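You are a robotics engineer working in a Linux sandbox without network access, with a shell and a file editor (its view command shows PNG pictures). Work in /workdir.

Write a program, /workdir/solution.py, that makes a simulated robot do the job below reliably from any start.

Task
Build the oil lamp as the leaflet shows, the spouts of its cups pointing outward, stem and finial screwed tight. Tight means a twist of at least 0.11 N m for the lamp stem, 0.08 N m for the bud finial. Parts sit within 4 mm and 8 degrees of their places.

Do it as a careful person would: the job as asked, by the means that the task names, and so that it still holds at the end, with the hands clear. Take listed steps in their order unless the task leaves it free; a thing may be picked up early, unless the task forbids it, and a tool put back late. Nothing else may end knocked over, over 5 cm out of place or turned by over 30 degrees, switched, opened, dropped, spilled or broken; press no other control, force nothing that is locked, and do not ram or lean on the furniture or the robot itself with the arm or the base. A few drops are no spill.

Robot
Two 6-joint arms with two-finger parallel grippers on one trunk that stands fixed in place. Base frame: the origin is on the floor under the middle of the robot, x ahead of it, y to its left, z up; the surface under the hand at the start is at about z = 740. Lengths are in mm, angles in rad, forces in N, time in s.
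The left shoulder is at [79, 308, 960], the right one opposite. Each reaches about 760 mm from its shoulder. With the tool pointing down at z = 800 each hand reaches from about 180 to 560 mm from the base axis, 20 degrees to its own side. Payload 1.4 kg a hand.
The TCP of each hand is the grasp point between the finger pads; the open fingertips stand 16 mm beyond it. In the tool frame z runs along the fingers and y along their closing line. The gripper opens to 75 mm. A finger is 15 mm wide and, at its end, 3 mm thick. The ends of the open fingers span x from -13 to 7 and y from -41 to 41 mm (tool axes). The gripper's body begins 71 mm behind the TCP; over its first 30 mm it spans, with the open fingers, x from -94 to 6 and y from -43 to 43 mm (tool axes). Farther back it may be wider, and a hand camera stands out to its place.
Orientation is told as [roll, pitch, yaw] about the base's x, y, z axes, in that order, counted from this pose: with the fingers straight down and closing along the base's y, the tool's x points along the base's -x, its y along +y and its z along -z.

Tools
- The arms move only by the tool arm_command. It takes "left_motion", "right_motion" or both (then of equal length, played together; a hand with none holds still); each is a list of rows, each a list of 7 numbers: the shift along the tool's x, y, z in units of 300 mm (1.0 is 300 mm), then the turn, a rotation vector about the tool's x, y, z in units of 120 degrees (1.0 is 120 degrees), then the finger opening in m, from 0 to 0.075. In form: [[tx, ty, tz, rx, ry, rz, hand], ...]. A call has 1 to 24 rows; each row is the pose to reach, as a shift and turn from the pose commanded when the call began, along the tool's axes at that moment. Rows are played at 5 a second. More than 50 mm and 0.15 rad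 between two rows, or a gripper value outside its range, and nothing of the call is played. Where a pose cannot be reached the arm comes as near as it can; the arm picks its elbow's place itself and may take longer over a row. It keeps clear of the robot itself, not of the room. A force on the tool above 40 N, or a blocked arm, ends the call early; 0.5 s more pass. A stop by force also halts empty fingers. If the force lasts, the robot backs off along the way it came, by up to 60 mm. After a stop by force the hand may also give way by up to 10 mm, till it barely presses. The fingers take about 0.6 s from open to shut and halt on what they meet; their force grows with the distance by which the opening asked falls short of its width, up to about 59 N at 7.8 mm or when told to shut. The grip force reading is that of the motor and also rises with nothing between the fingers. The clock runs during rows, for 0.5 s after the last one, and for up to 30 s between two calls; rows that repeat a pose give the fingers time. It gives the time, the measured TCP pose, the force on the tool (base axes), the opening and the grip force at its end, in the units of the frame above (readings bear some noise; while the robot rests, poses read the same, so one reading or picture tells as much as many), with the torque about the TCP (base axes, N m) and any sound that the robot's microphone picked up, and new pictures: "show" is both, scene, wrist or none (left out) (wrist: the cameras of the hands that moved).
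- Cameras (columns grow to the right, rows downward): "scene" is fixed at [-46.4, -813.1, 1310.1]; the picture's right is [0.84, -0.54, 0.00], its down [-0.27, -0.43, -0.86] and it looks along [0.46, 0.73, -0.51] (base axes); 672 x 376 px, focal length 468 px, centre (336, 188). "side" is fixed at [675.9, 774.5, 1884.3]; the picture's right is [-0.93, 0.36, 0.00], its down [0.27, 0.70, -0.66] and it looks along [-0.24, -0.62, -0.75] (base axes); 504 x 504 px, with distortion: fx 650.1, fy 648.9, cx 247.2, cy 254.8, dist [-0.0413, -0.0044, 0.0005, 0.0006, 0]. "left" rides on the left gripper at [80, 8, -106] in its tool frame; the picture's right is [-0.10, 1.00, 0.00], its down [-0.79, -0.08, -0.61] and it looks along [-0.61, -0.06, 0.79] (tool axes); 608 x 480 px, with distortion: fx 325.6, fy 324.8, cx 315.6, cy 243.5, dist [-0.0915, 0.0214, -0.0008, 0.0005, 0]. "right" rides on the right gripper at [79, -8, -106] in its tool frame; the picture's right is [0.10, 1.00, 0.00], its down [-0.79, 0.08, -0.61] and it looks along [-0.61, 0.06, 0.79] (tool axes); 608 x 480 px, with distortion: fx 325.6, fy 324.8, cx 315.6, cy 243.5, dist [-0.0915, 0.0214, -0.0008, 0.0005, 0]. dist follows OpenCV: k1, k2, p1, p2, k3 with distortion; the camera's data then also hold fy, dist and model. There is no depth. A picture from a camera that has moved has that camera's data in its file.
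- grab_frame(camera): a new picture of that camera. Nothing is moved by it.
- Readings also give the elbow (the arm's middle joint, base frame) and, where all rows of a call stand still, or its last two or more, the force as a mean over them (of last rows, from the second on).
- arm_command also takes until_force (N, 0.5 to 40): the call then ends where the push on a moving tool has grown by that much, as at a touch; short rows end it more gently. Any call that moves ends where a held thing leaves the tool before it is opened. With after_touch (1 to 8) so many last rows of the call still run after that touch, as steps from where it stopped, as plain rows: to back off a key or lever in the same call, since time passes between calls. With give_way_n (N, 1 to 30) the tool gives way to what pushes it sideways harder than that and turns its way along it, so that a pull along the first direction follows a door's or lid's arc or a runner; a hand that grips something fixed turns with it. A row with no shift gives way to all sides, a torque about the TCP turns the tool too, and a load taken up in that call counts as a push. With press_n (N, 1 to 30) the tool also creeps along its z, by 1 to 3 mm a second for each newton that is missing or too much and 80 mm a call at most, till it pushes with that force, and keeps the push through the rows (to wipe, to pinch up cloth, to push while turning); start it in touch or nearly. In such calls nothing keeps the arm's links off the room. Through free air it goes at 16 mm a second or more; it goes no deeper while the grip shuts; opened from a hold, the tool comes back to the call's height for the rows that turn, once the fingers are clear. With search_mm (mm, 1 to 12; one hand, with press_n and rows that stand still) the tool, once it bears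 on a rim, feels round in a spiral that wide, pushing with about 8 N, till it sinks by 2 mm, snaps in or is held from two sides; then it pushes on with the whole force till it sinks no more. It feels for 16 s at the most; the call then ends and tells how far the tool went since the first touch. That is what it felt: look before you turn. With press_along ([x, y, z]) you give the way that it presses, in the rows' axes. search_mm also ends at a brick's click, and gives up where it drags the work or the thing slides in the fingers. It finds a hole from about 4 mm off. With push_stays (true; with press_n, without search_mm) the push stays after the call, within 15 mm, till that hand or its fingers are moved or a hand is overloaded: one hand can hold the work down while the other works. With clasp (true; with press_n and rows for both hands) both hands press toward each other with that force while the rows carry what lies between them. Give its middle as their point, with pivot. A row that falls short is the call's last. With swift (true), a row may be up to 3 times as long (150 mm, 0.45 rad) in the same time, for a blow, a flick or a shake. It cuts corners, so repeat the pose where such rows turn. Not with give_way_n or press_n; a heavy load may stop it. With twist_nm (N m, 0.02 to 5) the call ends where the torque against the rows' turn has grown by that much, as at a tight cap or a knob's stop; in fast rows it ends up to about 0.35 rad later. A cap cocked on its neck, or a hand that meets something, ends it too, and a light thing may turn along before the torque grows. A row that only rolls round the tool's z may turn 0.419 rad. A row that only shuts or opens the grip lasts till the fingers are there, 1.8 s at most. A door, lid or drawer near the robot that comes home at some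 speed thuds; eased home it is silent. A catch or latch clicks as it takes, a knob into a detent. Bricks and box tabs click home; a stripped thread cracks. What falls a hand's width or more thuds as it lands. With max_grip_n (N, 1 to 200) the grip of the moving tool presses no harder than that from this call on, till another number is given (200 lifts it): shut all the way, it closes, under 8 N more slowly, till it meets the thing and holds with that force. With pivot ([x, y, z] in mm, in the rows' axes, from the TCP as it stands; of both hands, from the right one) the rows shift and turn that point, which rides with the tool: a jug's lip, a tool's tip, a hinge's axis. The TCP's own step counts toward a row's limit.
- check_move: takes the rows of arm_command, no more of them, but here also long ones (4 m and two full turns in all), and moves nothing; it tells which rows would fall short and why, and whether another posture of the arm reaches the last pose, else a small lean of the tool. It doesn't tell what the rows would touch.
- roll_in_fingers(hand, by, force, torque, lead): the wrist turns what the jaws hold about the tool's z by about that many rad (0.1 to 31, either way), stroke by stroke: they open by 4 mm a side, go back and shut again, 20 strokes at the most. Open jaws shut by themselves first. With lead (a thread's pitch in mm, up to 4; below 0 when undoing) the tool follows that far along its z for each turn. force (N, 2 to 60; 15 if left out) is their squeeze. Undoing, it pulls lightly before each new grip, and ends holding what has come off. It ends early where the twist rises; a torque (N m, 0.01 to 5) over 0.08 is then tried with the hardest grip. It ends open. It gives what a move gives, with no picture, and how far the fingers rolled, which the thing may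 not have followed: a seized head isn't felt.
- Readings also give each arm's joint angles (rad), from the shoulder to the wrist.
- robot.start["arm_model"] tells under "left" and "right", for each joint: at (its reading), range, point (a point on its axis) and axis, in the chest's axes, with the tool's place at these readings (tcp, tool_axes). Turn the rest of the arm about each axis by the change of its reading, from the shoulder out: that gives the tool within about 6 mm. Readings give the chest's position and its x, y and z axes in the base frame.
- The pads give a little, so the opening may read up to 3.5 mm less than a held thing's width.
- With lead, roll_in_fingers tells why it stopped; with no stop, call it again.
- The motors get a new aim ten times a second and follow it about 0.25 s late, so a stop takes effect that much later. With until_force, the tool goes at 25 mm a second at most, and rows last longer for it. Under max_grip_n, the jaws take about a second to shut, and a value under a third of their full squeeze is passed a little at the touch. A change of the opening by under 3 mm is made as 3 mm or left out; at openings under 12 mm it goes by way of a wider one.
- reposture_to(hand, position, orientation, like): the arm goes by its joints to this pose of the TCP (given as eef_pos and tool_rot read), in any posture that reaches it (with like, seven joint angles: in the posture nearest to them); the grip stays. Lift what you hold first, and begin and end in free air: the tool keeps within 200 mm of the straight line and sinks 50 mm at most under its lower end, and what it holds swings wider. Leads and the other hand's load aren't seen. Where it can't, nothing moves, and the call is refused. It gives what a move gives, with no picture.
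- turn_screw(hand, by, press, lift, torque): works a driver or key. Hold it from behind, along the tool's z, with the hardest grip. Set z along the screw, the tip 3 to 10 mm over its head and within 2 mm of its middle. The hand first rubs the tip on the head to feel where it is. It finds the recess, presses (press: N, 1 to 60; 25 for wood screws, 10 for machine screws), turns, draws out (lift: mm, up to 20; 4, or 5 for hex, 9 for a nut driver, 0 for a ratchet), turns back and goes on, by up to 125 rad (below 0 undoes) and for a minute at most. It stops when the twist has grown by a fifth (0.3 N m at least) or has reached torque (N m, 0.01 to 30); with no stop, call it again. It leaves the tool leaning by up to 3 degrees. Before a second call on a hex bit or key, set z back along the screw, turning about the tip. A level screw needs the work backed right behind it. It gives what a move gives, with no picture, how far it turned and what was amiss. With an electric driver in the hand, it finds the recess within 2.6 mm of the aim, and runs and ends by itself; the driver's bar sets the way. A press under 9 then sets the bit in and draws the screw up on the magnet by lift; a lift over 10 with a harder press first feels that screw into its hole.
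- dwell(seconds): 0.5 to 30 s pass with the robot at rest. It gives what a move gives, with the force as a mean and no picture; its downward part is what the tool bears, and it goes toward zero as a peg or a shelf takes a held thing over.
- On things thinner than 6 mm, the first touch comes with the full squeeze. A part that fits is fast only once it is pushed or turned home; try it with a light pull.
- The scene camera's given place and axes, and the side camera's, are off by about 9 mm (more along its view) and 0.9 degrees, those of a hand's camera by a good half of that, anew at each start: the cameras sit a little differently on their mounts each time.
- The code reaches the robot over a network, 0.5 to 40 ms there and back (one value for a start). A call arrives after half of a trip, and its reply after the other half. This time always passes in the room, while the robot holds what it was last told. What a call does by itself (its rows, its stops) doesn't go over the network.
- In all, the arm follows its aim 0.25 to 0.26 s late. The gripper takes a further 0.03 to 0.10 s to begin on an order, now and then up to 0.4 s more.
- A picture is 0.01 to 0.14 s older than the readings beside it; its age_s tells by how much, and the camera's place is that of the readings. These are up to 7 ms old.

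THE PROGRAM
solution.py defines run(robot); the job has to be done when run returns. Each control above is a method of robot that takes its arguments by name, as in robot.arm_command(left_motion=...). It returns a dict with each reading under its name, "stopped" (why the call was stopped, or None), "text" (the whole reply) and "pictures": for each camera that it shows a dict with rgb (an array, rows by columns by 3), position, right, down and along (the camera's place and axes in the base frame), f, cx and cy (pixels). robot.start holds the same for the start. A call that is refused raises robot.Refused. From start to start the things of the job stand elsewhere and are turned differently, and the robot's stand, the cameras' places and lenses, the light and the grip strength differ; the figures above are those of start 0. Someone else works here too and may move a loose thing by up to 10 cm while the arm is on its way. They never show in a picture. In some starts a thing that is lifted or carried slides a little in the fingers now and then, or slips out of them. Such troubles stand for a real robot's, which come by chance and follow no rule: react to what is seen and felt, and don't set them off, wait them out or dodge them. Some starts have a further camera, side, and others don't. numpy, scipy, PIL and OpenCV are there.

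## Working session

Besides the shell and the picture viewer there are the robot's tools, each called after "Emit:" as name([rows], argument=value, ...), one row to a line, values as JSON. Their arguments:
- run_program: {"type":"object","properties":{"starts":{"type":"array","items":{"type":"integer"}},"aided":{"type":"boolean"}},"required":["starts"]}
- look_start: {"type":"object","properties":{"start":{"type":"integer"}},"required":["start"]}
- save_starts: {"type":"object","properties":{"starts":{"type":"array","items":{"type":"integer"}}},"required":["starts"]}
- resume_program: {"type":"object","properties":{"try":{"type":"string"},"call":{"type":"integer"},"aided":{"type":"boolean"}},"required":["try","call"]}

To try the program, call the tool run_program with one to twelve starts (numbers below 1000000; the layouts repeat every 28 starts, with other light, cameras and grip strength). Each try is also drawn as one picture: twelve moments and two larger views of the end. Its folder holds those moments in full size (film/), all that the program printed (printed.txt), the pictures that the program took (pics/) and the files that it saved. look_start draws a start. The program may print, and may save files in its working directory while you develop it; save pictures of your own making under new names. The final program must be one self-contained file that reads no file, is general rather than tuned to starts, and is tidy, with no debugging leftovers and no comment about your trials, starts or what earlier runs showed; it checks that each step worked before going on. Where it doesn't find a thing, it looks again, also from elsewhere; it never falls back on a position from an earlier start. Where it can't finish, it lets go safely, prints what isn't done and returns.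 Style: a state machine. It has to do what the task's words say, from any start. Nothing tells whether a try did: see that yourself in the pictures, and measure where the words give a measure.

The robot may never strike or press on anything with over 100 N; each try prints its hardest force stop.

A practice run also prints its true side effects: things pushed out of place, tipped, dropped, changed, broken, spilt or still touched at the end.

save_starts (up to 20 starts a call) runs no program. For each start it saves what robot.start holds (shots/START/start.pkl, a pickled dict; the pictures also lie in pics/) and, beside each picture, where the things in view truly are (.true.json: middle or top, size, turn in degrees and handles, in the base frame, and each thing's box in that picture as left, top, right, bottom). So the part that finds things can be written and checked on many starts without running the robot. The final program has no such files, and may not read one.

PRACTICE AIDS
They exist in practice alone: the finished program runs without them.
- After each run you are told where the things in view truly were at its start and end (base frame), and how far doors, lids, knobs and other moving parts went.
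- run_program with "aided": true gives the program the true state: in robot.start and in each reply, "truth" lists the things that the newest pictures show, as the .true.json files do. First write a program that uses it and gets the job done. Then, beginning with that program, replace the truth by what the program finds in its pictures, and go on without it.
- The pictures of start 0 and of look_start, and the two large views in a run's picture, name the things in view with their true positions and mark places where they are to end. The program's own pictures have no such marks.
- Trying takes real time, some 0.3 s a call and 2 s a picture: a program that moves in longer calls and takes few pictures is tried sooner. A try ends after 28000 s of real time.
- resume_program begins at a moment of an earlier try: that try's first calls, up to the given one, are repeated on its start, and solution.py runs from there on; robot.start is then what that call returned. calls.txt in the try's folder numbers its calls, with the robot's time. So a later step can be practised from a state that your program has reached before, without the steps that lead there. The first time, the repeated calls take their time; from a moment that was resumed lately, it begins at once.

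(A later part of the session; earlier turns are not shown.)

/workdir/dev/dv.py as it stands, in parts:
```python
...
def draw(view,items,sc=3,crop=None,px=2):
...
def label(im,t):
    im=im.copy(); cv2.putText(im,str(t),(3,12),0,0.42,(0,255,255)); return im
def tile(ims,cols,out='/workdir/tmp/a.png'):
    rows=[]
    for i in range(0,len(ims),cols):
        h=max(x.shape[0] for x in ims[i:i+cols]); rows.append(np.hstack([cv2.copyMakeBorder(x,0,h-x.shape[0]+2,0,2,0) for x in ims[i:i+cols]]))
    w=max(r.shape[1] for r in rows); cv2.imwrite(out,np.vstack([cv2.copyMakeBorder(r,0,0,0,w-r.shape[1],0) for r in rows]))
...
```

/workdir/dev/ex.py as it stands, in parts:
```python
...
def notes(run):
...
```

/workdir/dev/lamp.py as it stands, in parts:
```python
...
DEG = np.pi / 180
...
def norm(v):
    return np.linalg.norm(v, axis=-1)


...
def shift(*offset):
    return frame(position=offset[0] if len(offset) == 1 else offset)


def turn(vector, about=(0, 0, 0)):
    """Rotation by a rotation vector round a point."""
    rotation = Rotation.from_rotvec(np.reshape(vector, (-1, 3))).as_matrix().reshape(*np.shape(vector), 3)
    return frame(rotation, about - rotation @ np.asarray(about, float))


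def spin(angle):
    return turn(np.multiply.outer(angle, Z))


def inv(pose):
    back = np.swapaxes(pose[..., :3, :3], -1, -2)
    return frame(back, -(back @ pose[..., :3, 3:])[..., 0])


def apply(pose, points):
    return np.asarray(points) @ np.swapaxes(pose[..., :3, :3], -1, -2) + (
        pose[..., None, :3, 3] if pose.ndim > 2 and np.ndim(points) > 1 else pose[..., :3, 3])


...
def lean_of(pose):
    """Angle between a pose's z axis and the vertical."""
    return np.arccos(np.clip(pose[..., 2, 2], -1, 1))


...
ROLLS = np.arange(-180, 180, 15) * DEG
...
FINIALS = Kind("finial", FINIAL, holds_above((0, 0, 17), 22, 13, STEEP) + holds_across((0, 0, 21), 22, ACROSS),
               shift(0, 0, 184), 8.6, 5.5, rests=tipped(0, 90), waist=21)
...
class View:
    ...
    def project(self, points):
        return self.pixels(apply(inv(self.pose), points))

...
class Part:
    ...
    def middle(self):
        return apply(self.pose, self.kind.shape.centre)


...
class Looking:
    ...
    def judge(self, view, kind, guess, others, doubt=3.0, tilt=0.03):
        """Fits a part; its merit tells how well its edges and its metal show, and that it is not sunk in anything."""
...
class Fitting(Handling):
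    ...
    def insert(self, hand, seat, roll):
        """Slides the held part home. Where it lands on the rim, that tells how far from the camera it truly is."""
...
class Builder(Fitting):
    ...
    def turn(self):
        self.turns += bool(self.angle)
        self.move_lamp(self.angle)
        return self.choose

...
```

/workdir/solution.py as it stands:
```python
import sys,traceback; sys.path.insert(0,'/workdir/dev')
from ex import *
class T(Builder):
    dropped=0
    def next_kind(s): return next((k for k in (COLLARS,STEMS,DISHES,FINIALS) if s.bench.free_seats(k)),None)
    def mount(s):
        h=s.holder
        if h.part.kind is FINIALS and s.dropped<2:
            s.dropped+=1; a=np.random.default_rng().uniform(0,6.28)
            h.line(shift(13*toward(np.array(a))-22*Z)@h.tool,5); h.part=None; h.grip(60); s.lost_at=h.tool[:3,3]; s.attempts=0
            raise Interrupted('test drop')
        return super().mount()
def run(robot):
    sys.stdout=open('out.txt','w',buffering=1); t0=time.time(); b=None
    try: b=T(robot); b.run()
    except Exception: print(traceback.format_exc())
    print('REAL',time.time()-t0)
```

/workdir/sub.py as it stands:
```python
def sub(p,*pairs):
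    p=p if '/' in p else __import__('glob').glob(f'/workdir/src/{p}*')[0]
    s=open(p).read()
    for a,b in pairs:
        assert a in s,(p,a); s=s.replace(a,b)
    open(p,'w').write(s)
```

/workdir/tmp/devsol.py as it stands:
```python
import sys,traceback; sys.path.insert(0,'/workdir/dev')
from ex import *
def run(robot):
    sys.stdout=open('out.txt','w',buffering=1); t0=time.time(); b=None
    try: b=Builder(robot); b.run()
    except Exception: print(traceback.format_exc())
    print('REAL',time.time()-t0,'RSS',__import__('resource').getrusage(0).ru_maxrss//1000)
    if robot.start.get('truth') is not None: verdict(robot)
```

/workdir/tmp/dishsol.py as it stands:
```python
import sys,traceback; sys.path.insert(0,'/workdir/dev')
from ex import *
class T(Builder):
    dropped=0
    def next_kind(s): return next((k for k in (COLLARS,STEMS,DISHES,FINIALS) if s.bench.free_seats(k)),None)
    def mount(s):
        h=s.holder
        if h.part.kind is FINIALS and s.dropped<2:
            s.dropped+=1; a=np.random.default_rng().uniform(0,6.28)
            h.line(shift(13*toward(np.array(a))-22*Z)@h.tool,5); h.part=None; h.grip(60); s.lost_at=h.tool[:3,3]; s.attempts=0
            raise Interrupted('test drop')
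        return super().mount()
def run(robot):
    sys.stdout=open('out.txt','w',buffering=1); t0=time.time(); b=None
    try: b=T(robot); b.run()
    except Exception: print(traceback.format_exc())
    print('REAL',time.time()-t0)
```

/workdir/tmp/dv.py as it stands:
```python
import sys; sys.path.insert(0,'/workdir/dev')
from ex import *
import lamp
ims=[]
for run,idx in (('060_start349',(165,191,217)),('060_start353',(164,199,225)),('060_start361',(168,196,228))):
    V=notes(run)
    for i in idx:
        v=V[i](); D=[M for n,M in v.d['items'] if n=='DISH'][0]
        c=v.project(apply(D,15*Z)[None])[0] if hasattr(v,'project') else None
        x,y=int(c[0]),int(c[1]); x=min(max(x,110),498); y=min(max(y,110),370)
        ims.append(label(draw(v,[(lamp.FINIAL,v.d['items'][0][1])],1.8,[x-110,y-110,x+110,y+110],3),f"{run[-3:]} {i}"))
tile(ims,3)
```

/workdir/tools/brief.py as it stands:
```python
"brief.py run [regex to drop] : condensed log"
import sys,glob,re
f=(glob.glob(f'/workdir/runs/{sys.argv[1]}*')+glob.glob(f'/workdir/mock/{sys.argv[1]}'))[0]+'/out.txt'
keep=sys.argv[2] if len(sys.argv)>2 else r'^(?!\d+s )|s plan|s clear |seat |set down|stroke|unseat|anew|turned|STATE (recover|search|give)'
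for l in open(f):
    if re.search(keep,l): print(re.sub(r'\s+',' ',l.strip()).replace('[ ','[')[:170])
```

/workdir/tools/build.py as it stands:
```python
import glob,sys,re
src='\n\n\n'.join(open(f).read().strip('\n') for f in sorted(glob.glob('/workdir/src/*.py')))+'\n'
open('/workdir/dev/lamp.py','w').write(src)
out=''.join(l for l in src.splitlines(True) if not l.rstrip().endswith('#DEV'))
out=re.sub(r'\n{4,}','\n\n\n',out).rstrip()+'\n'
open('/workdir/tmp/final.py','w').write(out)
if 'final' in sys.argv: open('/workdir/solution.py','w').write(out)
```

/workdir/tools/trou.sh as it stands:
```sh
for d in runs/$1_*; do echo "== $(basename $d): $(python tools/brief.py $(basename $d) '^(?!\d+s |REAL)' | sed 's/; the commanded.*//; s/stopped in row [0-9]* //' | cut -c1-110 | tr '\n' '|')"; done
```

View /workdir/tmp/a.png

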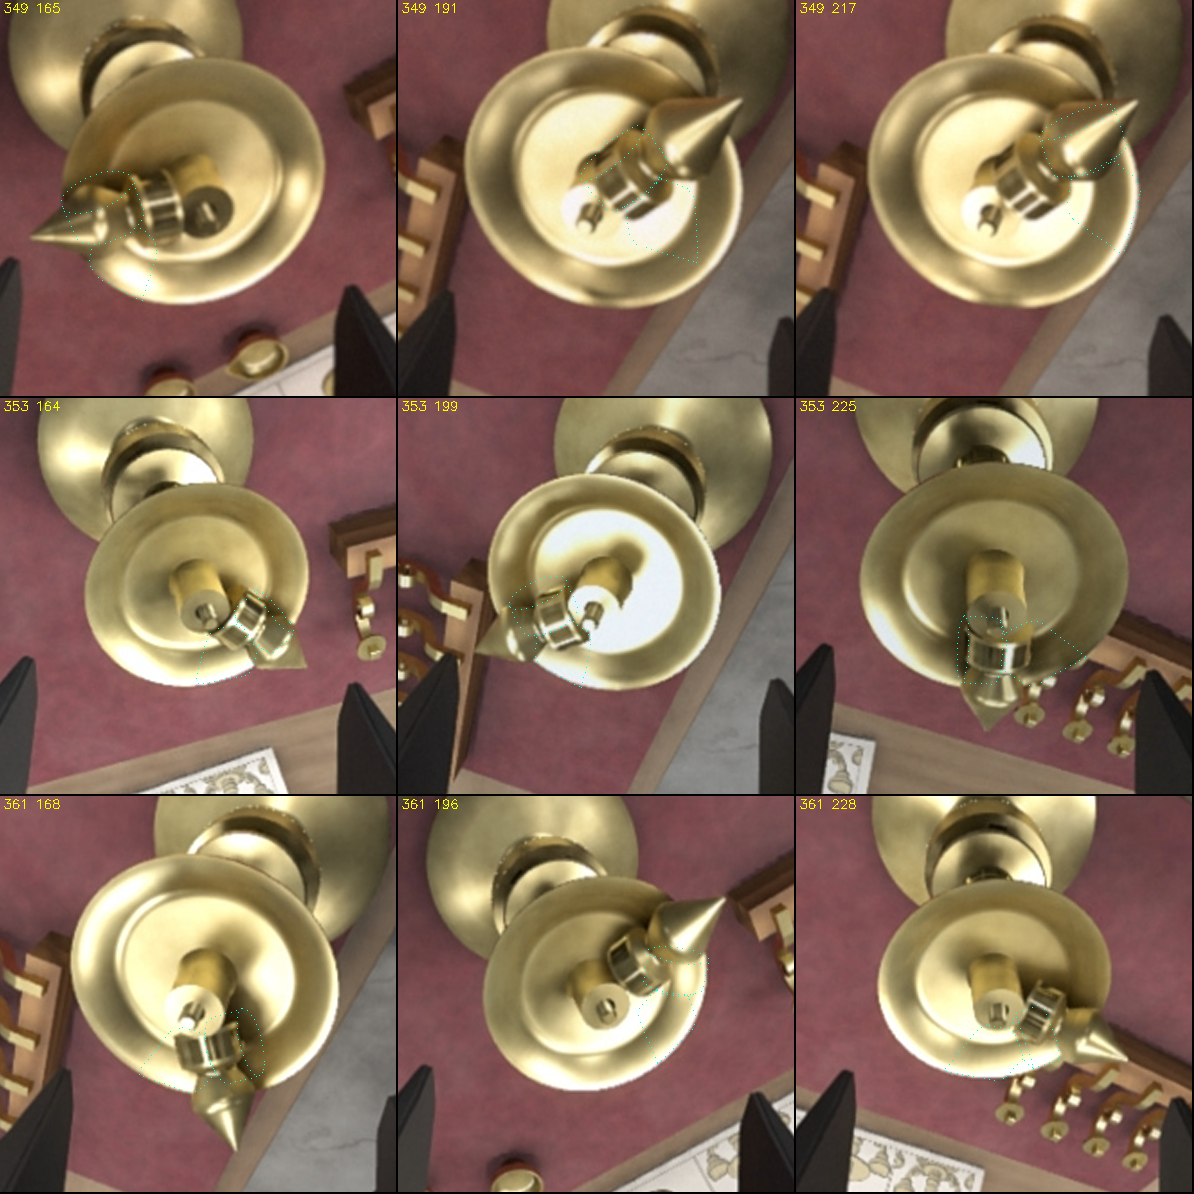

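```bash
cd /workdir; cat > tmp/dv2.py <<'E'
import sys; sys.path.insert(0,'/workdir/dev')
from ex import *
import lamp
from lamp import *
class B: 
    def in_rack(s,p): return np.zeros(len(p))
class L(lamp.Builder):
    def __init__(s): s.bench=B()
l=L()
G=np.array([shift(12,0,13.5)@turn(Y*72*DEG), shift(21,0,16)@turn(X*np.pi/2)@shift(0,0,-15), shift(21,0,16)@turn(-X*np.pi/2)@shift(0,0,-15)])
G=(spin(ROLLS)[:,None]@G).reshape(-1,4,4); print(len(G))
ims=[]
for run,idx in (('060_start340',(148,180,208)),('060_start349',(165,191,217,243)),('060_start353',(164,199,225,257)),('060_start361',(168,196,228,254))):
    V=notes(run)
    for i in idx:
        v=V[i](); D=[M for n,M in v.d['items'] if n=='DISH'][0]
        others=[(getattr(lamp,n),M) for n,M in v.d['items'][1:] if n]
        t=time.time()
        ps=[l.judge(v,FINIALS,D@g,others,3,0.1) for g in G]
        k=int(np.argmax([p.merit for p in ps])); p=ps[k]
        P=inv(D)@p.pose
        print(run,i,k%3,np.round(np.sort([q.merit for q in ps])[::-1][:5],2),'r',norm(P[:2,3]).round(1),P[2,3].round(1),'lean',(lean_of(P)/DEG).round(0),'mid',p.middle.round(0),round(time.time()-t,1))
        c=v.project(apply(D,15*Z)[None])[0]
        x,y=int(c[0]),int(c[1]); x=min(max(x,110),498); y=min(max(y,110),370)
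        ims.append(label(draw(v,[(lamp.FINIAL,p.pose)],1.4,[x-110,y-110,x+110,y+110],3),f"{run[-3:]} {i}"))
tile(ims,4)
E
python tmp/dv2.py
```

```text
72
060_start340 148 0 [0.55 0.54 0.31 0.28 0.28] r 17.0 13.7 lean 67.0 mid [395. -26. 933.] 1.4
060_start340 180 0 [0.6  0.56 0.34 0.33 0.3 ] r 15.4 15.9 lean 67.0 mid [393. -24. 932.] 1.2
060_start340 208 0 [0.58 0.58 0.38 0.36 0.34] r 16.2 14.6 lean 67.0 mid [393. -26. 930.] 1.2
060_start349 165 0 [0.46 0.37 0.29 0.26 0.25] r 9.5 17.6 lean 81.0 mid [313. -34. 931.] 1.3
060_start349 191 0 [0.48 0.46 0.43 0.29 0.29] r 9.5 17.0 lean 80.0 mid [315. -34. 932.] 1.4
060_start349 217 0 [0.47 0.45 0.31 0.3  0.28] r 9.5 16.6 lean 80.0 mid [316. -35. 931.] 1.4
060_start349 243 0 [0.49 0.44 0.29 0.28 0.27] r 9.8 17.8 lean 81.0 mid [314. -34. 932.] 1.3
060_start353 164 0 [0.63 0.62 0.49 0.38 0.36] r 10.3 16.1 lean 80.0 mid [400.  13. 930.] 1.2
060_start353 199 0 [0.55 0.55 0.52 0.35 0.3 ] r 9.4 17.5 lean 80.0 mid [401.  13. 931.] 1.2
060_start353 225 0 [0.44 0.41 0.31 0.3  0.3 ] r 10.3 16.5 lean 79.0 mid [406.   6. 931.] 1.3
060_start353 257 0 [0.5  0.5  0.32 0.32 0.32] r 9.6 18.2 lean 79.0 mid [408.   5. 932.] 1.2
060_start361 168 0 [0.49 0.45 0.36 0.34 0.31] r 12.5 14.0 lean 68.0 mid [300. -22. 931.] 1.3
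060_start361 196 0 [0.47 0.45 0.34 0.33 0.32] r 13.6 12.1 lean 68.0 mid [317. -14. 929.] 1.2
060_start361 228 0 [0.41 0.41 0.36 0.35 0.34] r 12.1 14.1 lean 69.0 mid [320. -15. 931.] 1.2
060_start361 254 0 [0.53 0.53 0.52 0.39 0.36] r 12.9 14.9 lean 72.0 mid [321. -14. 930.] 1.2
```

View /workdir/tmp/a.png

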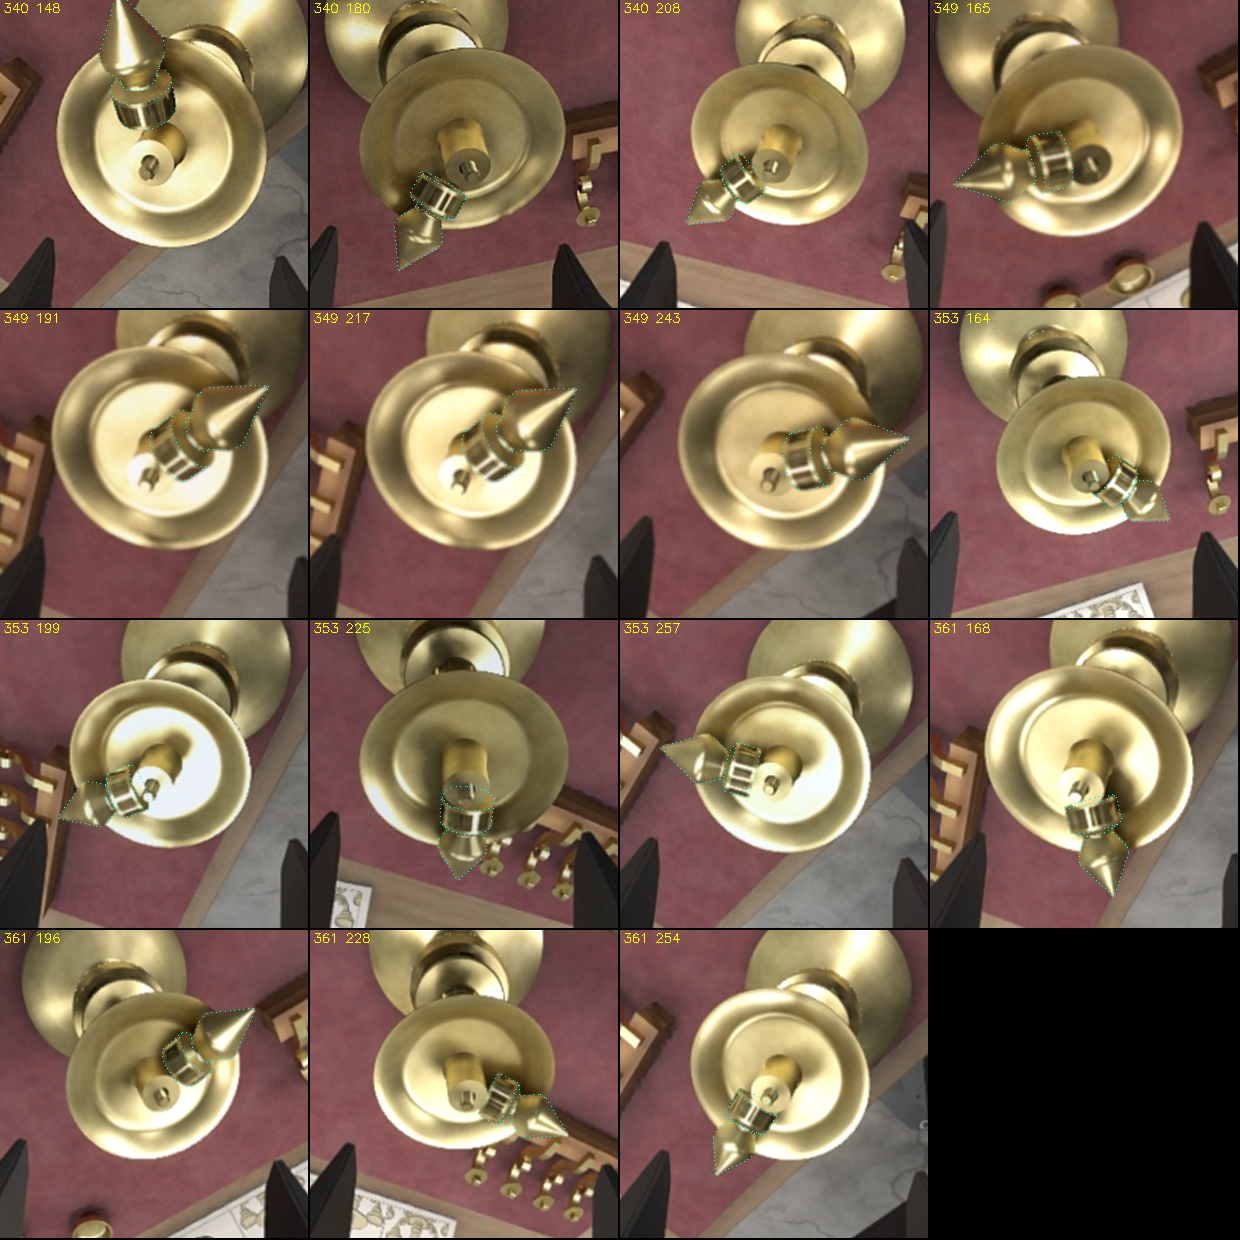

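```bash
cd /workdir; python - <<'E'
from sub import sub
sub('27',("""IN_DISH = (spin(ROLLS)[:, None] @ shift(21, 0, 16) @ turn(np.outer([1, -1], X) * np.pi / 2) @ shift(0, 0, -15))
""","""# The ways in which the finial can come to rest in the dish: pointing out, at a slant, along the rim, or upright.
IN_DISH = spin(ROLLS)[:, None] @ np.array(
    [shift(radius, 0, height) @ spin(slant * DEG) @ turn(lean * DEG * Y) @ shift(0, 0, -15)
     for radius, height, slant, lean in ((26, 19, 0, 74), (25, 17, 45, 78), (25, 17, -45, 78), (21, 16, 90, 90),
                                         (21, 16, -90, 90), (21, 19, 0, 0))])
"""))
E
python tools/build.py; python tools/lint.py | grep -v undefined; cp tmp/dishsol.py solution.py; grep -n "def grounding" -A14 src/50_bench*; grep -n "def examine" -A45 src/55_looking*
```

```text
55:    def grounding(self, part):
56-        """The shift that lays a loose part on its floor: by this much the arm's calibration errs at that place."""
57-        points = apply(part.pose, part.kind.shape.points)
58-        sunk = (self.floor(points) - points[:, 2]).max()
59-        return shift(0, 0, sunk if -4 < sunk < 10 else 0)
60-
61-    def may_roll_off(self, part):
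62-        lying = part.kind.thread > 0 and lean_of(part.pose) > 60 * DEG
63-        return lying and self.on_board(part.middle, -8) and not self.on_board(part.middle, 15)
64-
65-    def pose_of(self, part):
66-        return self.lamp.pose @ part.pose if part in self.fitted else part.pose
67-
68-    def fitted_of(self, kind):
69-        return {part.seat: part for part in self.fitted if part.kind is kind}
```

Emit:
run_program(starts=[340,349,353,361])

```text
start 340: the program ran to its end; ended at 1194 s after 654 calls; force stops 0; side effects: none; picture: runs/061_start340/film.png
truly, at the start (base frame, mm): lamp arm middle [504.0, 284.0, 780.0], turned 0.0 degrees; oil cup middle [317.0, -340.0, 762.0], turned 87.0 degrees; lamp arm middle [504.0, 242.0, 780.0], turned 0.0 degrees; oil cup middle [527.0, -443.0, 753.0], turned -17.0 degrees; lamp arm middle [504.0, 200.0, 780.0], turned 0.0 degrees; oil cup middle [330.0, -441.0, 753.0], turned -22.0 degrees; lamp arm middle [504.0, 158.0, 780.0], turned 0.0 degrees; oil cup middle [616.0, -226.0, 762.0], turned 173.0 degrees; lamp arm middle [504.0, 116.0, 780.0], turned 0.0 degrees; oil cup middle [452.0, -222.0, 762.0], turned -77.0 degrees; locking collar middle [614.0, -20.0, 757.0], turned -4.0 degrees; top dish middle [462.0, -312.0, 761.0], turned 170.0 degrees; lamp stem middle [385.0, 24.0, 761.0], turned 52.0 degrees; bud finial middle [595.0, 90.0, 760.0], turned -66.0 degrees; red pill case middle [380.0, 575.0, 749.0], turned 90.0 degrees; brass paperweight middle [470.0, 575.0, 748.0], turned 100.0 degrees
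truly, at the end (base frame, mm): lamp arm middle [504.0, 284.0, 780.0], turned 0.0 degrees; oil cup middle [317.0, -340.0, 762.0], turned 87.0 degrees; lamp arm middle [504.0, 242.0, 780.0], turned 0.0 degrees; oil cup middle [527.0, -443.0, 753.0], turned -17.0 degrees; lamp arm middle [504.0, 200.0, 780.0], turned 0.0 degrees; oil cup middle [330.0, -441.0, 753.0], turned -22.0 degrees; lamp arm middle [504.0, 158.0, 780.0], turned 0.0 degrees; oil cup middle [616.0, -226.0, 762.0], turned 173.0 degrees; lamp arm middle [504.0, 116.0, 780.0], turned 0.0 degrees; oil cup middle [452.0, -222.0, 762.0], turned -77.0 degrees; locking collar middle [371.0, -2.0, 844.0], turned 24.0 degrees; top dish middle [372.0, -3.0, 920.0], turned 17.0 degrees; lamp stem middle [371.0, -3.0, 897.0], turned -41.0 degrees; bud finial middle [371.0, -3.0, 954.0], turned 48.0 degrees; red pill case middle [380.0, 575.0, 749.0], turned 90.0 degrees; brown mailer right front ear middle [346.0, 725.0, 741.0], turned to -0.0 degrees (shut 90.0, open 0.0)
truly, parts that move: brown mailer right front ear turns from 90 (shut) to 0 (open) degrees: -0 at the start, -0 to -0 on the way, -0 at the end

start 349: the program ran to its end; ended at 1122 s after 636 calls; force stops 0; side effects: none; picture: runs/061_start349/film.png
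truly, at the start (base frame, mm): lamp arm middle [454.0, 284.0, 780.0], turned 0.0 degrees; oil cup middle [560.0, -28.0, 762.0], turned -106.0 degrees; lamp arm middle [454.0, 242.0, 780.0], turned 0.0 degrees; oil cup middle [296.0, -119.0, 762.0], turned -154.0 degrees; lamp arm middle [454.0, 200.0, 780.0], turned 0.0 degrees; oil cup middle [284.0, -290.0, 762.0], turned 109.0 degrees; lamp arm middle [454.0, 158.0, 780.0], turned 0.0 degrees; oil cup middle [555.0, -104.0, 762.0], turned -70.0 degrees; lamp arm middle [454.0, 116.0, 780.0], turned 0.0 degrees; oil cup middle [599.0, -260.0, 753.0], turned 110.0 degrees; locking collar middle [337.0, 212.0, 757.0], turned -53.0 degrees; top dish middle [512.0, -407.0, 761.0], turned 39.0 degrees; lamp stem middle [408.0, -157.0, 760.0], turned -44.0 degrees; bud finial middle [564.0, -177.0, 760.0], turned 66.0 degrees; red pill case middle [330.0, 575.0, 749.0], turned 90.0 degrees; brass paperweight middle [420.0, 575.0, 748.0], turned 100.0 degrees
truly, at the end (base frame, mm): lamp arm middle [454.0, 284.0, 780.0], turned 0.0 degrees; oil cup middle [560.0, -28.0, 762.0], turned -106.0 degrees; lamp arm middle [454.0, 242.0, 780.0], turned 0.0 degrees; oil cup middle [295.0, -119.0, 762.0], turned -154.0 degrees; lamp arm middle [454.0, 200.0, 780.0], turned 0.0 degrees; oil cup middle [284.0, -290.0, 762.0], turned 109.0 degrees; lamp arm middle [454.0, 158.0, 780.0], turned 0.0 degrees; oil cup middle [555.0, -104.0, 762.0], turned -70.0 degrees; lamp arm middle [454.0, 116.0, 780.0], turned 0.0 degrees; oil cup middle [599.0, -260.0, 753.0], turned 110.0 degrees; locking collar middle [322.0, -2.0, 844.0], turned -172.0 degrees; top dish middle [321.0, -1.0, 920.0], turned 115.0 degrees; lamp stem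 middle [322.0, -2.0, 897.0], turned -170.0 degrees; bud finial middle [322.0, -2.0, 954.0], turned -166.0 degrees
truly, parts that move: brown mailer right front ear turns from 90 (shut) to 0 (open) degrees: -0 at the start, -0 to -0 on the way, -0 at the end; brown mailer right inner wall turns from 90 (shut) to 0 (open) degrees: 0 at the start, 0 to 0 on the way, 0 at the end

start 353: the program ran to its end; ended at 1305 s after 726 calls; force stops 0; side effects: none; picture: runs/061_start353/film.png
truly, at the start (base frame, mm): lamp arm middle [504.0, 284.0, 780.0], turned 0.0 degrees; oil cup middle [334.0, -83.0, 762.0], turned -29.0 degrees; lamp arm middle [504.0, 242.0, 780.0], turned 0.0 degrees; oil cup middle [352.0, -291.0, 762.0], turned -155.0 degrees; lamp arm middle [504.0, 200.0, 780.0], turned 0.0 degrees; oil cup middle [559.0, -306.0, 762.0], turned 106.0 degrees; lamp arm middle [504.0, 158.0, 780.0], turned 0.0 degrees; oil cup middle [434.0, -161.0, 762.0], turned 14.0 degrees; lamp arm middle [504.0, 116.0, 780.0], turned 0.0 degrees; oil cup middle [496.0, -442.0, 753.0], turned 92.0 degrees; locking collar middle [608.0, 72.0, 757.0], turned -118.0 degrees; top dish middle [592.0, -195.0, 761.0], turned 86.0 degrees; lamp stem middle [516.0, -189.0, 760.0], turned 39.0 degrees; bud finial middle [433.0, -431.0, 753.0], turned -110.0 degrees; red pill case middle [380.0, 575.0, 749.0], turned 90.0 degrees; brass paperweight middle [470.0, 575.0, 748.0], turned 100.0 degrees
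truly, at the end (base frame, mm): lamp arm middle [504.0, 284.0, 780.0], turned 0.0 degrees; oil cup middle [371.0, -209.0, 762.0], turned -30.0 degrees; lamp arm middle [504.0, 242.0, 780.0], turned 0.0 degrees; oil cup middle [352.0, -292.0, 762.0], turned -155.0 degrees; lamp arm middle [504.0, 200.0, 780.0], turned 0.0 degrees; oil cup middle [559.0, -306.0, 762.0], turned 106.0 degrees; lamp arm middle [504.0, 158.0, 780.0], turned 0.0 degrees; oil cup middle [434.0, -161.0, 762.0], turned 14.0 degrees; lamp arm middle [504.0, 116.0, 780.0], turned 0.0 degrees; oil cup middle [496.0, -442.0, 753.0], turned 92.0 degrees; locking collar middle [372.0, -2.0, 844.0], turned -167.0 degrees; top dish middle [372.0, -2.0, 920.0], turned 93.0 degrees; lamp stem middle [372.0, -1.0, 897.0], turned -98.0 degrees; bud finial middle [372.0, -1.0, 954.0], turned 16.0 degrees; brown mailer right front ear middle [346.0, 725.0, 741.0], turned to -0.0 degrees (shut 90.0, open 0.0); brown mailer right inner wall middle [430.0, 654.0, 741.0], turned to 0.0 degrees (shut 90.0, open 0.0)
truly, parts that move: brown mailer right front ear turns from 90 (shut) to 0 (open) degrees: -0 at the start, -0 to -0 on the way, -0 at the end; brown mailer right inner wall turns from 90 (shut) to 0 (open) degrees: 0 at the start, 0 to 0 on the way, 0 at the end

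start 361: the program ran to its end; ended at 1341 s after 726 calls; force stops 0; side effects: none; picture: runs/061_start361/film.png
truly, at the start (base frame, mm): lamp arm middle [454.0, 234.0, 780.0], turned 0.0 degrees; oil cup middle [364.0, -376.0, 762.0], turned -49.0 degrees; lamp arm middle [454.0, 192.0, 780.0], turned 0.0 degrees; oil cup middle [469.0, -271.0, 762.0], turned -140.0 degrees; lamp arm middle [454.0, 150.0, 780.0], turned 0.0 degrees; oil cup middle [416.0, -461.0, 762.0], turned -1.0 degrees; lamp arm middle [454.0, 108.0, 780.0], turned 0.0 degrees; oil cup middle [267.0, -104.0, 762.0], turned -122.0 degrees; lamp arm middle [454.0, 66.0, 780.0], turned 0.0 degrees; oil cup middle [277.0, -486.0, 753.0], turned -91.0 degrees; locking collar middle [294.0, 92.0, 757.0], turned -147.0 degrees; top dish middle [519.0, -485.0, 757.0], turned 54.0 degrees; lamp stem middle [335.0, -255.0, 760.0], turned 126.0 degrees; bud finial middle [249.0, -197.0, 758.0], turned -173.0 degrees; red pill case middle [330.0, 525.0, 749.0], turned 90.0 degrees; brass paperweight middle [420.0, 525.0, 748.0], turned 100.0 degrees
truly, at the end (base frame, mm): lamp arm middle [454.0, 234.0, 780.0], turned 0.0 degrees; oil cup middle [364.0, -376.0, 762.0], turned -49.0 degrees; lamp arm middle [454.0, 192.0, 780.0], turned 0.0 degrees; oil cup middle [469.0, -271.0, 762.0], turned -140.0 degrees; lamp arm middle [454.0, 150.0, 780.0], turned 0.0 degrees; oil cup middle [416.0, -461.0, 762.0], turned -1.0 degrees; lamp arm middle [454.0, 108.0, 780.0], turned 0.0 degrees; oil cup middle [517.0, -187.0, 762.0], turned -89.0 degrees; lamp arm middle [454.0, 66.0, 780.0], turned 0.0 degrees; oil cup middle [277.0, -486.0, 753.0], turned -91.0 degrees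; locking collar middle [322.0, -53.0, 844.0], turned -128.0 degrees; top dish middle [323.0, -53.0, 921.0], turned -174.0 degrees; lamp stem middle [322.0, -52.0, 897.0], turned -121.0 degrees; bud finial middle [322.0, -52.0, 955.0], turned -91.0 degrees; red pill case middle [330.0, 525.0, 749.0], turned 90.0 degrees; brown mailer right front ear middle [296.0, 675.0, 741.0], turned to -0.0 degrees (shut 90.0, open 0.0)
truly, parts that move: brown mailer right front ear turns from 90 (shut) to 0 (open) degrees: -0 at the start, -0 to -0 on the way, -0 at the end
```

```bash
cd /workdir; sh tools/trou.sh 061; for s in 340 349 353 361; do echo == $s; grep  "dish#\|screw\|twist" runs/061_start$s/out.txt | tail -12 | cut -c1-200; done; cp tmp/devsol.py solution.py
```

```text
== 061_start340: mount: test drop|mount: test drop|The lamp is built.|
== 061_start349: mount: test drop|mount: test drop|The lamp is built.|
== 061_start353: pick: the stem is not where it was|mount: test drop|mount: test drop|The lamp is built.|
== 061_start361: mount: test drop|mount: test drop|The lamp is built.|
== 340
94s screwed 4.02 [ 0.19 -0.42 -0.26][ 0.01 -0.05 0.52] [-0.05, 0.19, 0.07] [-1.0, 1.4, 0.6]
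95s screwed 3.62 [ 0.26 -0.07 0.15][-0.03 -0.06 1.25] [0.27, 0.49, 0.02] [-2.7, 2.5, -0.1]
95s screwed 3.31 [-0.65 0.1 -0.11][-0.01 0.07 -0.79] [0.25, 0.5, 0.05] [-3.2, 4.1, 0.1]
95s screwed 3.00 [0.26 0.68 0. ][-0.02 -0.04 0.39] [0.21, 0.54, 0.06] [-2.0, 2.1, -0.2]
96s screwed 2.71 [ 0.06 -0.48 -0.11][-0.01 0.  2.78] [0.19, 0.4, 0.01] [-3.2, 2.8, 0.4]
96s screwed 2.34 [-0.22 -0.6  0.01][0.02 0.  1.48] [0.24, 0.47, 0.06] [-4.0, 2.7, 0.6]
96s screwed 2.08 [0.32 0.33 0.03][ 0.01 -0.04 2.53] [0.17, 0.41, 0.03] [-2.9, 3.6, 0.2]
97s screwed 1.81 [-0.11 0.18 0.02][-0.02 0.05 3.24] [-0.04, 0.12, 0.03] [-4.9, 3.5, -0.6]
97s screwed 1.45 [-0.18 -0.68 0.1 ][-0.03 -0.05 1.25] [-0.09, 0.15, 0.06] [-5.6, 4.7, 0.9]
97s screwed 1.12 [-0.01 0.08 -0.19][0.02 0.03 0.19] [0.15, 0.39, 0.05] [-3.6, 2.7, -0.4]
98s screwed 1.50 [ 0.38 -0.63 -1.57][ 0.22 -0.  3.27] [0.17, 0.45, 0.04] [-3.8, 3.9, -0.5]
98s screwed -0.06 [-0.52 3.14 2.27][ 0.39 0.19 26.93] [0.0, -0.2, 0.42] [-5.6, 3.5, -1.1]
== 349
97s screwed 3.90 [ 0.13 -0.24 0.06][-0.02 -0.03 0.3 ] [0.02, 0.34, 0.05] [-3.6, 3.7, 0.7]
98s screwed 3.40 [-0.2 -0.02 -0.1 ][ 0.03 -0.  0.39] [-0.12, -0.05, 0.04] [-3.9, 2.6, -0.2]
98s screwed 3.02 [-0.13 -0.18 0.15][-0.02 -0.03 1.33] [0.23, 0.41, 0.06] [-2.3, 2.3, -0.3]
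98s screwed 2.69 [-0.12 -0.06 -0.11][ 0.02 -0.01 1.62] [0.32, 0.48, 0.06] [-2.0, 2.2, 0.2]
99s screwed 2.17 [-0.29 -0.04 -0.26][0.01 0.01 1.33] [-0.04, 0.13, 0.06] [-2.6, 3.3, 0.0]
99s screwed 1.71 [-0.03 -0.  0.02][0.  0.03 0.08] [0.23, 0.38, 0.06] [-2.2, 2.0, -0.3]
99s screwed 1.38 [0.13 0.09 0.08][ 0.01 -0.05 1.55] [0.39, 0.45, 0.05] [-1.0, 3.1, 1.0]
100s screwed 1.01 [-0.07 -0.01 0.08][0.02 0.01 1.15] [0.35, 0.47, 0.09] [-2.0, 1.8, 0.3]
100s screwed 0.56 [-0.63 -0.48 -0.24][ 0.  -0.01 2.6 ] [0.22, 0.44, 0.06] [-3.1, 2.6, -0.1]
100s screwed 0.29 [0.43 0.05 0.3 ][-0.05 -0.01 0.86] [0.13, 0.28, 0.02] [-2.5, 3.2, -0.2]
100s screwed 0.00 [-0.21 0.25 -0.25][ 0.01 -0.01 1.39] [-0.09, 0.26, 0.1] [-3.2, 3.6, -0.9]
101s screwed 0.00 [1.68 0.36 0.59][-0.03 -0.37 22.72] [0.04, -0.12, 0.44] [-2.3, 0.5, -2.2]
== 353
134s screwed 4.80 [ 0.28 0.16 -0.11][ 0.06 -0.02 0.64] [-0.13, -0.1, 0.07] [-4.5, 4.3, 0.7]
134s screwed 4.39 [0.19 0.38 0.14][-0.06 0.01 -0.41] [-0.03, -0.02, 0.06] [-4.2, 4.3, -0.5]
135s screwed 4.00 [-0.03 0.09 -0.01][0.03 0.01 0.99] [0.03, -0.02, 0.05] [-1.8, 2.3, 1.9]
135s screwed 3.64 [-0.13 -0.63 -0.04][-0.01 0.05 -0.27] [-0.22, -0.03, 0.06] [-4.6, 6.2, -0.1]
135s screwed 3.20 [ 0.23 -0.48 -0.1 ][ 0.02 -0.03 -0.55] [0.14, 0.51, 0.03] [-2.4, 4.0, 0.1]
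136s screwed 2.83 [-0.1 -0.39 0.28][-0.07 0.01 -1.17] [0.13, 0.09, 0.05] [-3.6, 4.8, -0.3]
136s screwed 2.61 [ 0.11 0.59 -0.2 ][ 0.07 -0.04 -11.11] [-0.05, -0.09, 0.04] [-5.7, 5.1, -0.5]
136s screwed 2.36 [ 0.19 -0.27 -0.41][ 0.05 -0.05 -13.44] [-0.09, -0.08, 0.04] [-5.3, 5.1, 0.0]
137s screwed 2.07 [ 0.05 -0.14 -0.07][-0.02 0.01 -0.76] [0.26, 0.38, 0.05] [-2.3, 2.8, 0.9]
137s screwed 1.70 [-0.02 0.31 0.12][ 0.03 0.  -2.01] [-0.01, 0.11, 0.11] [-2.2, 3.5, 1.2]
137s screwed 1.32 [ 0.28 -0.53 0.01][-0.06 0.02 -0.69] [0.0, 0.06, 0.21] [-3.5, 5.1, 0.7]
138s screwed 1.30 [-2.41 3.85 0.22][ 0.67 0.23 25.84] [-0.02, -0.03, 0.36] [3.4, -4.2, 1.5]
== 361
130s screwed 5.66 [-0.18 -0.3 -0.42][-0.17 -0.06 -1.05] [-0.42, 0.27, 0.07] [4.4, 4.3, 1.3]
130s screwed 5.44 [-0.44 0.14 0.04][ -0.02 -0.05 -11.96] [-0.15, 0.02, 0.07] [4.1, 4.1, -1.2]
131s screwed 5.22 [ 0.16 0.11 -0.28][ 0.01 0.03 -0.15] [-0.2, -0.05, 0.08] [3.1, 2.4, -1.1]
131s screwed 4.91 [-0.26 -0.42 -0.18][-0.02 0.02 -1.52] [-0.29, 0.16, 0.1] [4.1, 3.3, 1.1]
131s screwed 4.29 [0.39 0.09 0.46][-0.  -0.14 -2.02] [-0.13, 0.04, 0.08] [4.6, 3.7, -0.1]
132s screwed 4.03 [-0.36 -0.3 -0.24][-0.01 0.08 -0.99] [-0.27, -0.04, 0.06] [3.6, 4.6, 1.1]
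132s screwed 3.55 [-0.13 0.08 -0.09][ 0.01 -0.02 -1.5 ] [-0.27, 0.19, 0.05] [5.6, 2.5, 0.5]
132s screwed 3.14 [0.8 0.04 0.27][ 0.  -0.02 -1.21] [-0.19, -0.1, 0.06] [3.2, 1.9, -1.1]
133s screwed 2.66 [-0.85 0.1 -0.27][0.01 0.08 0.1 ] [-0.26, 0.14, 0.06] [4.1, 2.9, 0.3]
133s screwed 2.16 [ 0.15 -0.24 -0.08][-0.02 -0.02 -0.02] [-0.17, -0.07, 0.07] [3.4, 1.9, 0.7]
133s screwed 1.84 [ 0.38 -0.2  0.11][-0.04 0.03 -0.3 ] [-0.27, 0.0, 0.08] [4.1, 3.6, 0.4]
134s screwed 1.34 [-0.81 0.18 -0.06][ 0.04 -0.02 -10.04] [-0.39, 0.28, 0.07] [5.2, 4.5, 0.7]
```

```bash
cd /workdir; tail -48 runs/061_start361/out.txt | cut -c1-200; cat src/70_fitting* | sed -n '/def screw/,$p'
```

```text
130s grip 20.90
131s lamp#259 0.56 562 [ 0.16 0.11 -0.28][ 0.01 0.03 -0.15]
131s fitted#260 finial 0 0.59 135 [-0.13 0.28 5.22][-0.33 -0.37 0.18]
131s screwed 5.22 [ 0.16 0.11 -0.28][ 0.01 0.03 -0.15] [-0.2, -0.05, 0.08] [3.1, 2.4, -1.1]
131s grip 20.50
131s lamp#261 0.54 555 [-0.26 -0.42 -0.18][-0.02 0.02 -1.52]
131s fitted#262 finial 0 0.59 135 [-0.15 0.33 4.91][-0.29 -0.45 0.08]
131s screwed 4.91 [-0.26 -0.42 -0.18][-0.02 0.02 -1.52] [-0.29, 0.16, 0.1] [4.1, 3.3, 1.1]
131s grip 21.10
131s lamp#263 0.53 572 [0.39 0.09 0.46][-0.  -0.14 -2.02]
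131s fitted#264 finial 0 0.57 135 [-0.06 0.26 4.29][-0.19 -0.2  0. ]
131s screwed 4.29 [0.39 0.09 0.46][-0.  -0.14 -2.02] [-0.13, 0.04, 0.08] [4.6, 3.7, -0.1]
131s grip 20.50
132s lamp#265 0.52 554 [-0.36 -0.3 -0.24][-0.01 0.08 -0.99]
132s fitted#266 finial 0 0.55 134 [-0.02 0.24 4.03][-0.47 -0.64 0.28]
132s screwed 4.03 [-0.36 -0.3 -0.24][-0.01 0.08 -0.99] [-0.27, -0.04, 0.06] [3.6, 4.6, 1.1]
132s grip 20.50
132s lamp#267 0.53 566 [-0.13 0.08 -0.09][ 0.01 -0.02 -1.5 ]
132s fitted#268 finial 0 0.53 136 [-0.02 0.23 3.55][-0.38 -0.61 0.34]
132s screwed 3.55 [-0.13 0.08 -0.09][ 0.01 -0.02 -1.5 ] [-0.27, 0.19, 0.05] [5.6, 2.5, 0.5]
132s grip 21.10
132s lamp#269 0.52 566 [0.8 0.04 0.27][ 0.  -0.02 -1.21]
132s fitted#270 finial 0 0.55 136 [0.  0.22 3.14][-0.4 -0.69 0.29]
132s screwed 3.14 [0.8 0.04 0.27][ 0.  -0.02 -1.21] [-0.19, -0.1, 0.06] [3.2, 1.9, -1.1]
132s grip 20.50
133s lamp#271 0.53 562 [-0.85 0.1 -0.27][0.01 0.08 0.1 ]
133s fitted#272 finial 0 0.53 134 [-0.18 0.21 2.66][-0.45 -0.53 0.17]
133s screwed 2.66 [-0.85 0.1 -0.27][0.01 0.08 0.1 ] [-0.26, 0.14, 0.06] [4.1, 2.9, 0.3]
133s grip 20.70
133s lamp#273 0.53 558 [ 0.15 -0.24 -0.08][-0.02 -0.02 -0.02]
133s fitted#274 finial 0 0.55 135 [-0.16 0.13 2.16][-0.38 -0.44 0.37]
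133s screwed 2.16 [ 0.15 -0.24 -0.08][-0.02 -0.02 -0.02] [-0.17, -0.07, 0.07] [3.4, 1.9, 0.7]
133s grip 20.90
133s lamp#275 0.53 564 [ 0.38 -0.2  0.11][-0.04 0.03 -0.3 ]
133s fitted#276 finial 0 0.56 136 [-0.27 0.21 1.84][-0.36 -0.59 0.3 ]
133s screwed 1.84 [ 0.38 -0.2  0.11][-0.04 0.03 -0.3 ] [-0.27, 0.0, 0.08] [4.1, 3.6, 0.4]
133s grip 20.50
133s lamp#277 0.51 564 [-0.81 0.18 -0.06][ 0.04 -0.02 -10.04]
134s fitted#278 finial 0 0.54 133 [-0.33 0.11 1.34][-0.28 -0.29 0.12]
134s screwed 1.34 [-0.81 0.18 -0.06][ 0.04 -0.02 -10.04] [-0.39, 0.28, 0.07] [5.2, 4.5, 0.7]
134s STATE choose
134s STATE inspect
134s     moving [-0.16 -0.22 -0.17][ 0.05 -0.3  0.01]
134s lamp#279 0.45 587 [ 0.32 -0.24 0.2 ][0.05 0.37 3.41]
134s     moving [ 0.42 -0.18 0.01][ 0.07 -0.01 -0.29]
135s lamp#280 0.51 632 [-0.28 -0.27 0.17][-0.04 -0.23 1.68]
The lamp is built.
REAL 954.4164028167725
    def screw(self, part):
        """Turns a seated part clockwise, stroke by stroke, till it is down and resists, or turns the lamp with it."""
        grasp, reach = self.best_stroke([part], self.lamp_moves(-STROKE))
        hand, bench = grasp.hand, self.bench
        start, twists = shift(-bench.pose_of(part)[:3, 3]) @ self.tool_for(grasp), []

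        def stroke(height):
            return self.lamp_moves(-reach * STROKE) @ shift(bench.pose_of(part)[:3, 3] + height * Z) @ start

        for _ in range(int((part.kind.thread + 4) * 2 * np.pi / (reach * STROKE))):
            twists.append(self.twist(hand, stroke(-2)))
            before, resists = bench.lamp.pose, twists[-1] > TIGHT or sum(twist > FIRM for twist in twists) > 2
            moment, force = hand.reading("moment"), hand.reading("contact_force")  #DEV
            hand.relax()
            hand.grip(grasp.width + 2 * PLAY)
            view = hand.look()
            self.see_lamp(view, 5, range(-36, 36, 12) if resists else (0, -12))
            height = self.see_fitted([view], part)[1][2, 3]
            turned = abs(wrap(heading((inv(before) @ bench.lamp.pose)[:3, 0]), SLOTS[1])) > 8 * DEG
            note("screwed", None, [], height, step_of(inv(before) @ bench.lamp.pose), moment, force)  #DEV
            part.tight = (resists or turned) and height < 2
            if part.tight:
                part.pose = part.kind.seats[0]
                return self.let_go(hand)
            hand.sync()
            self.sweep(hand, stroke(1)[::-1])
            self.shut(grasp)
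        raise Interrupted(f"the {part.kind.name} does not get tight")
```

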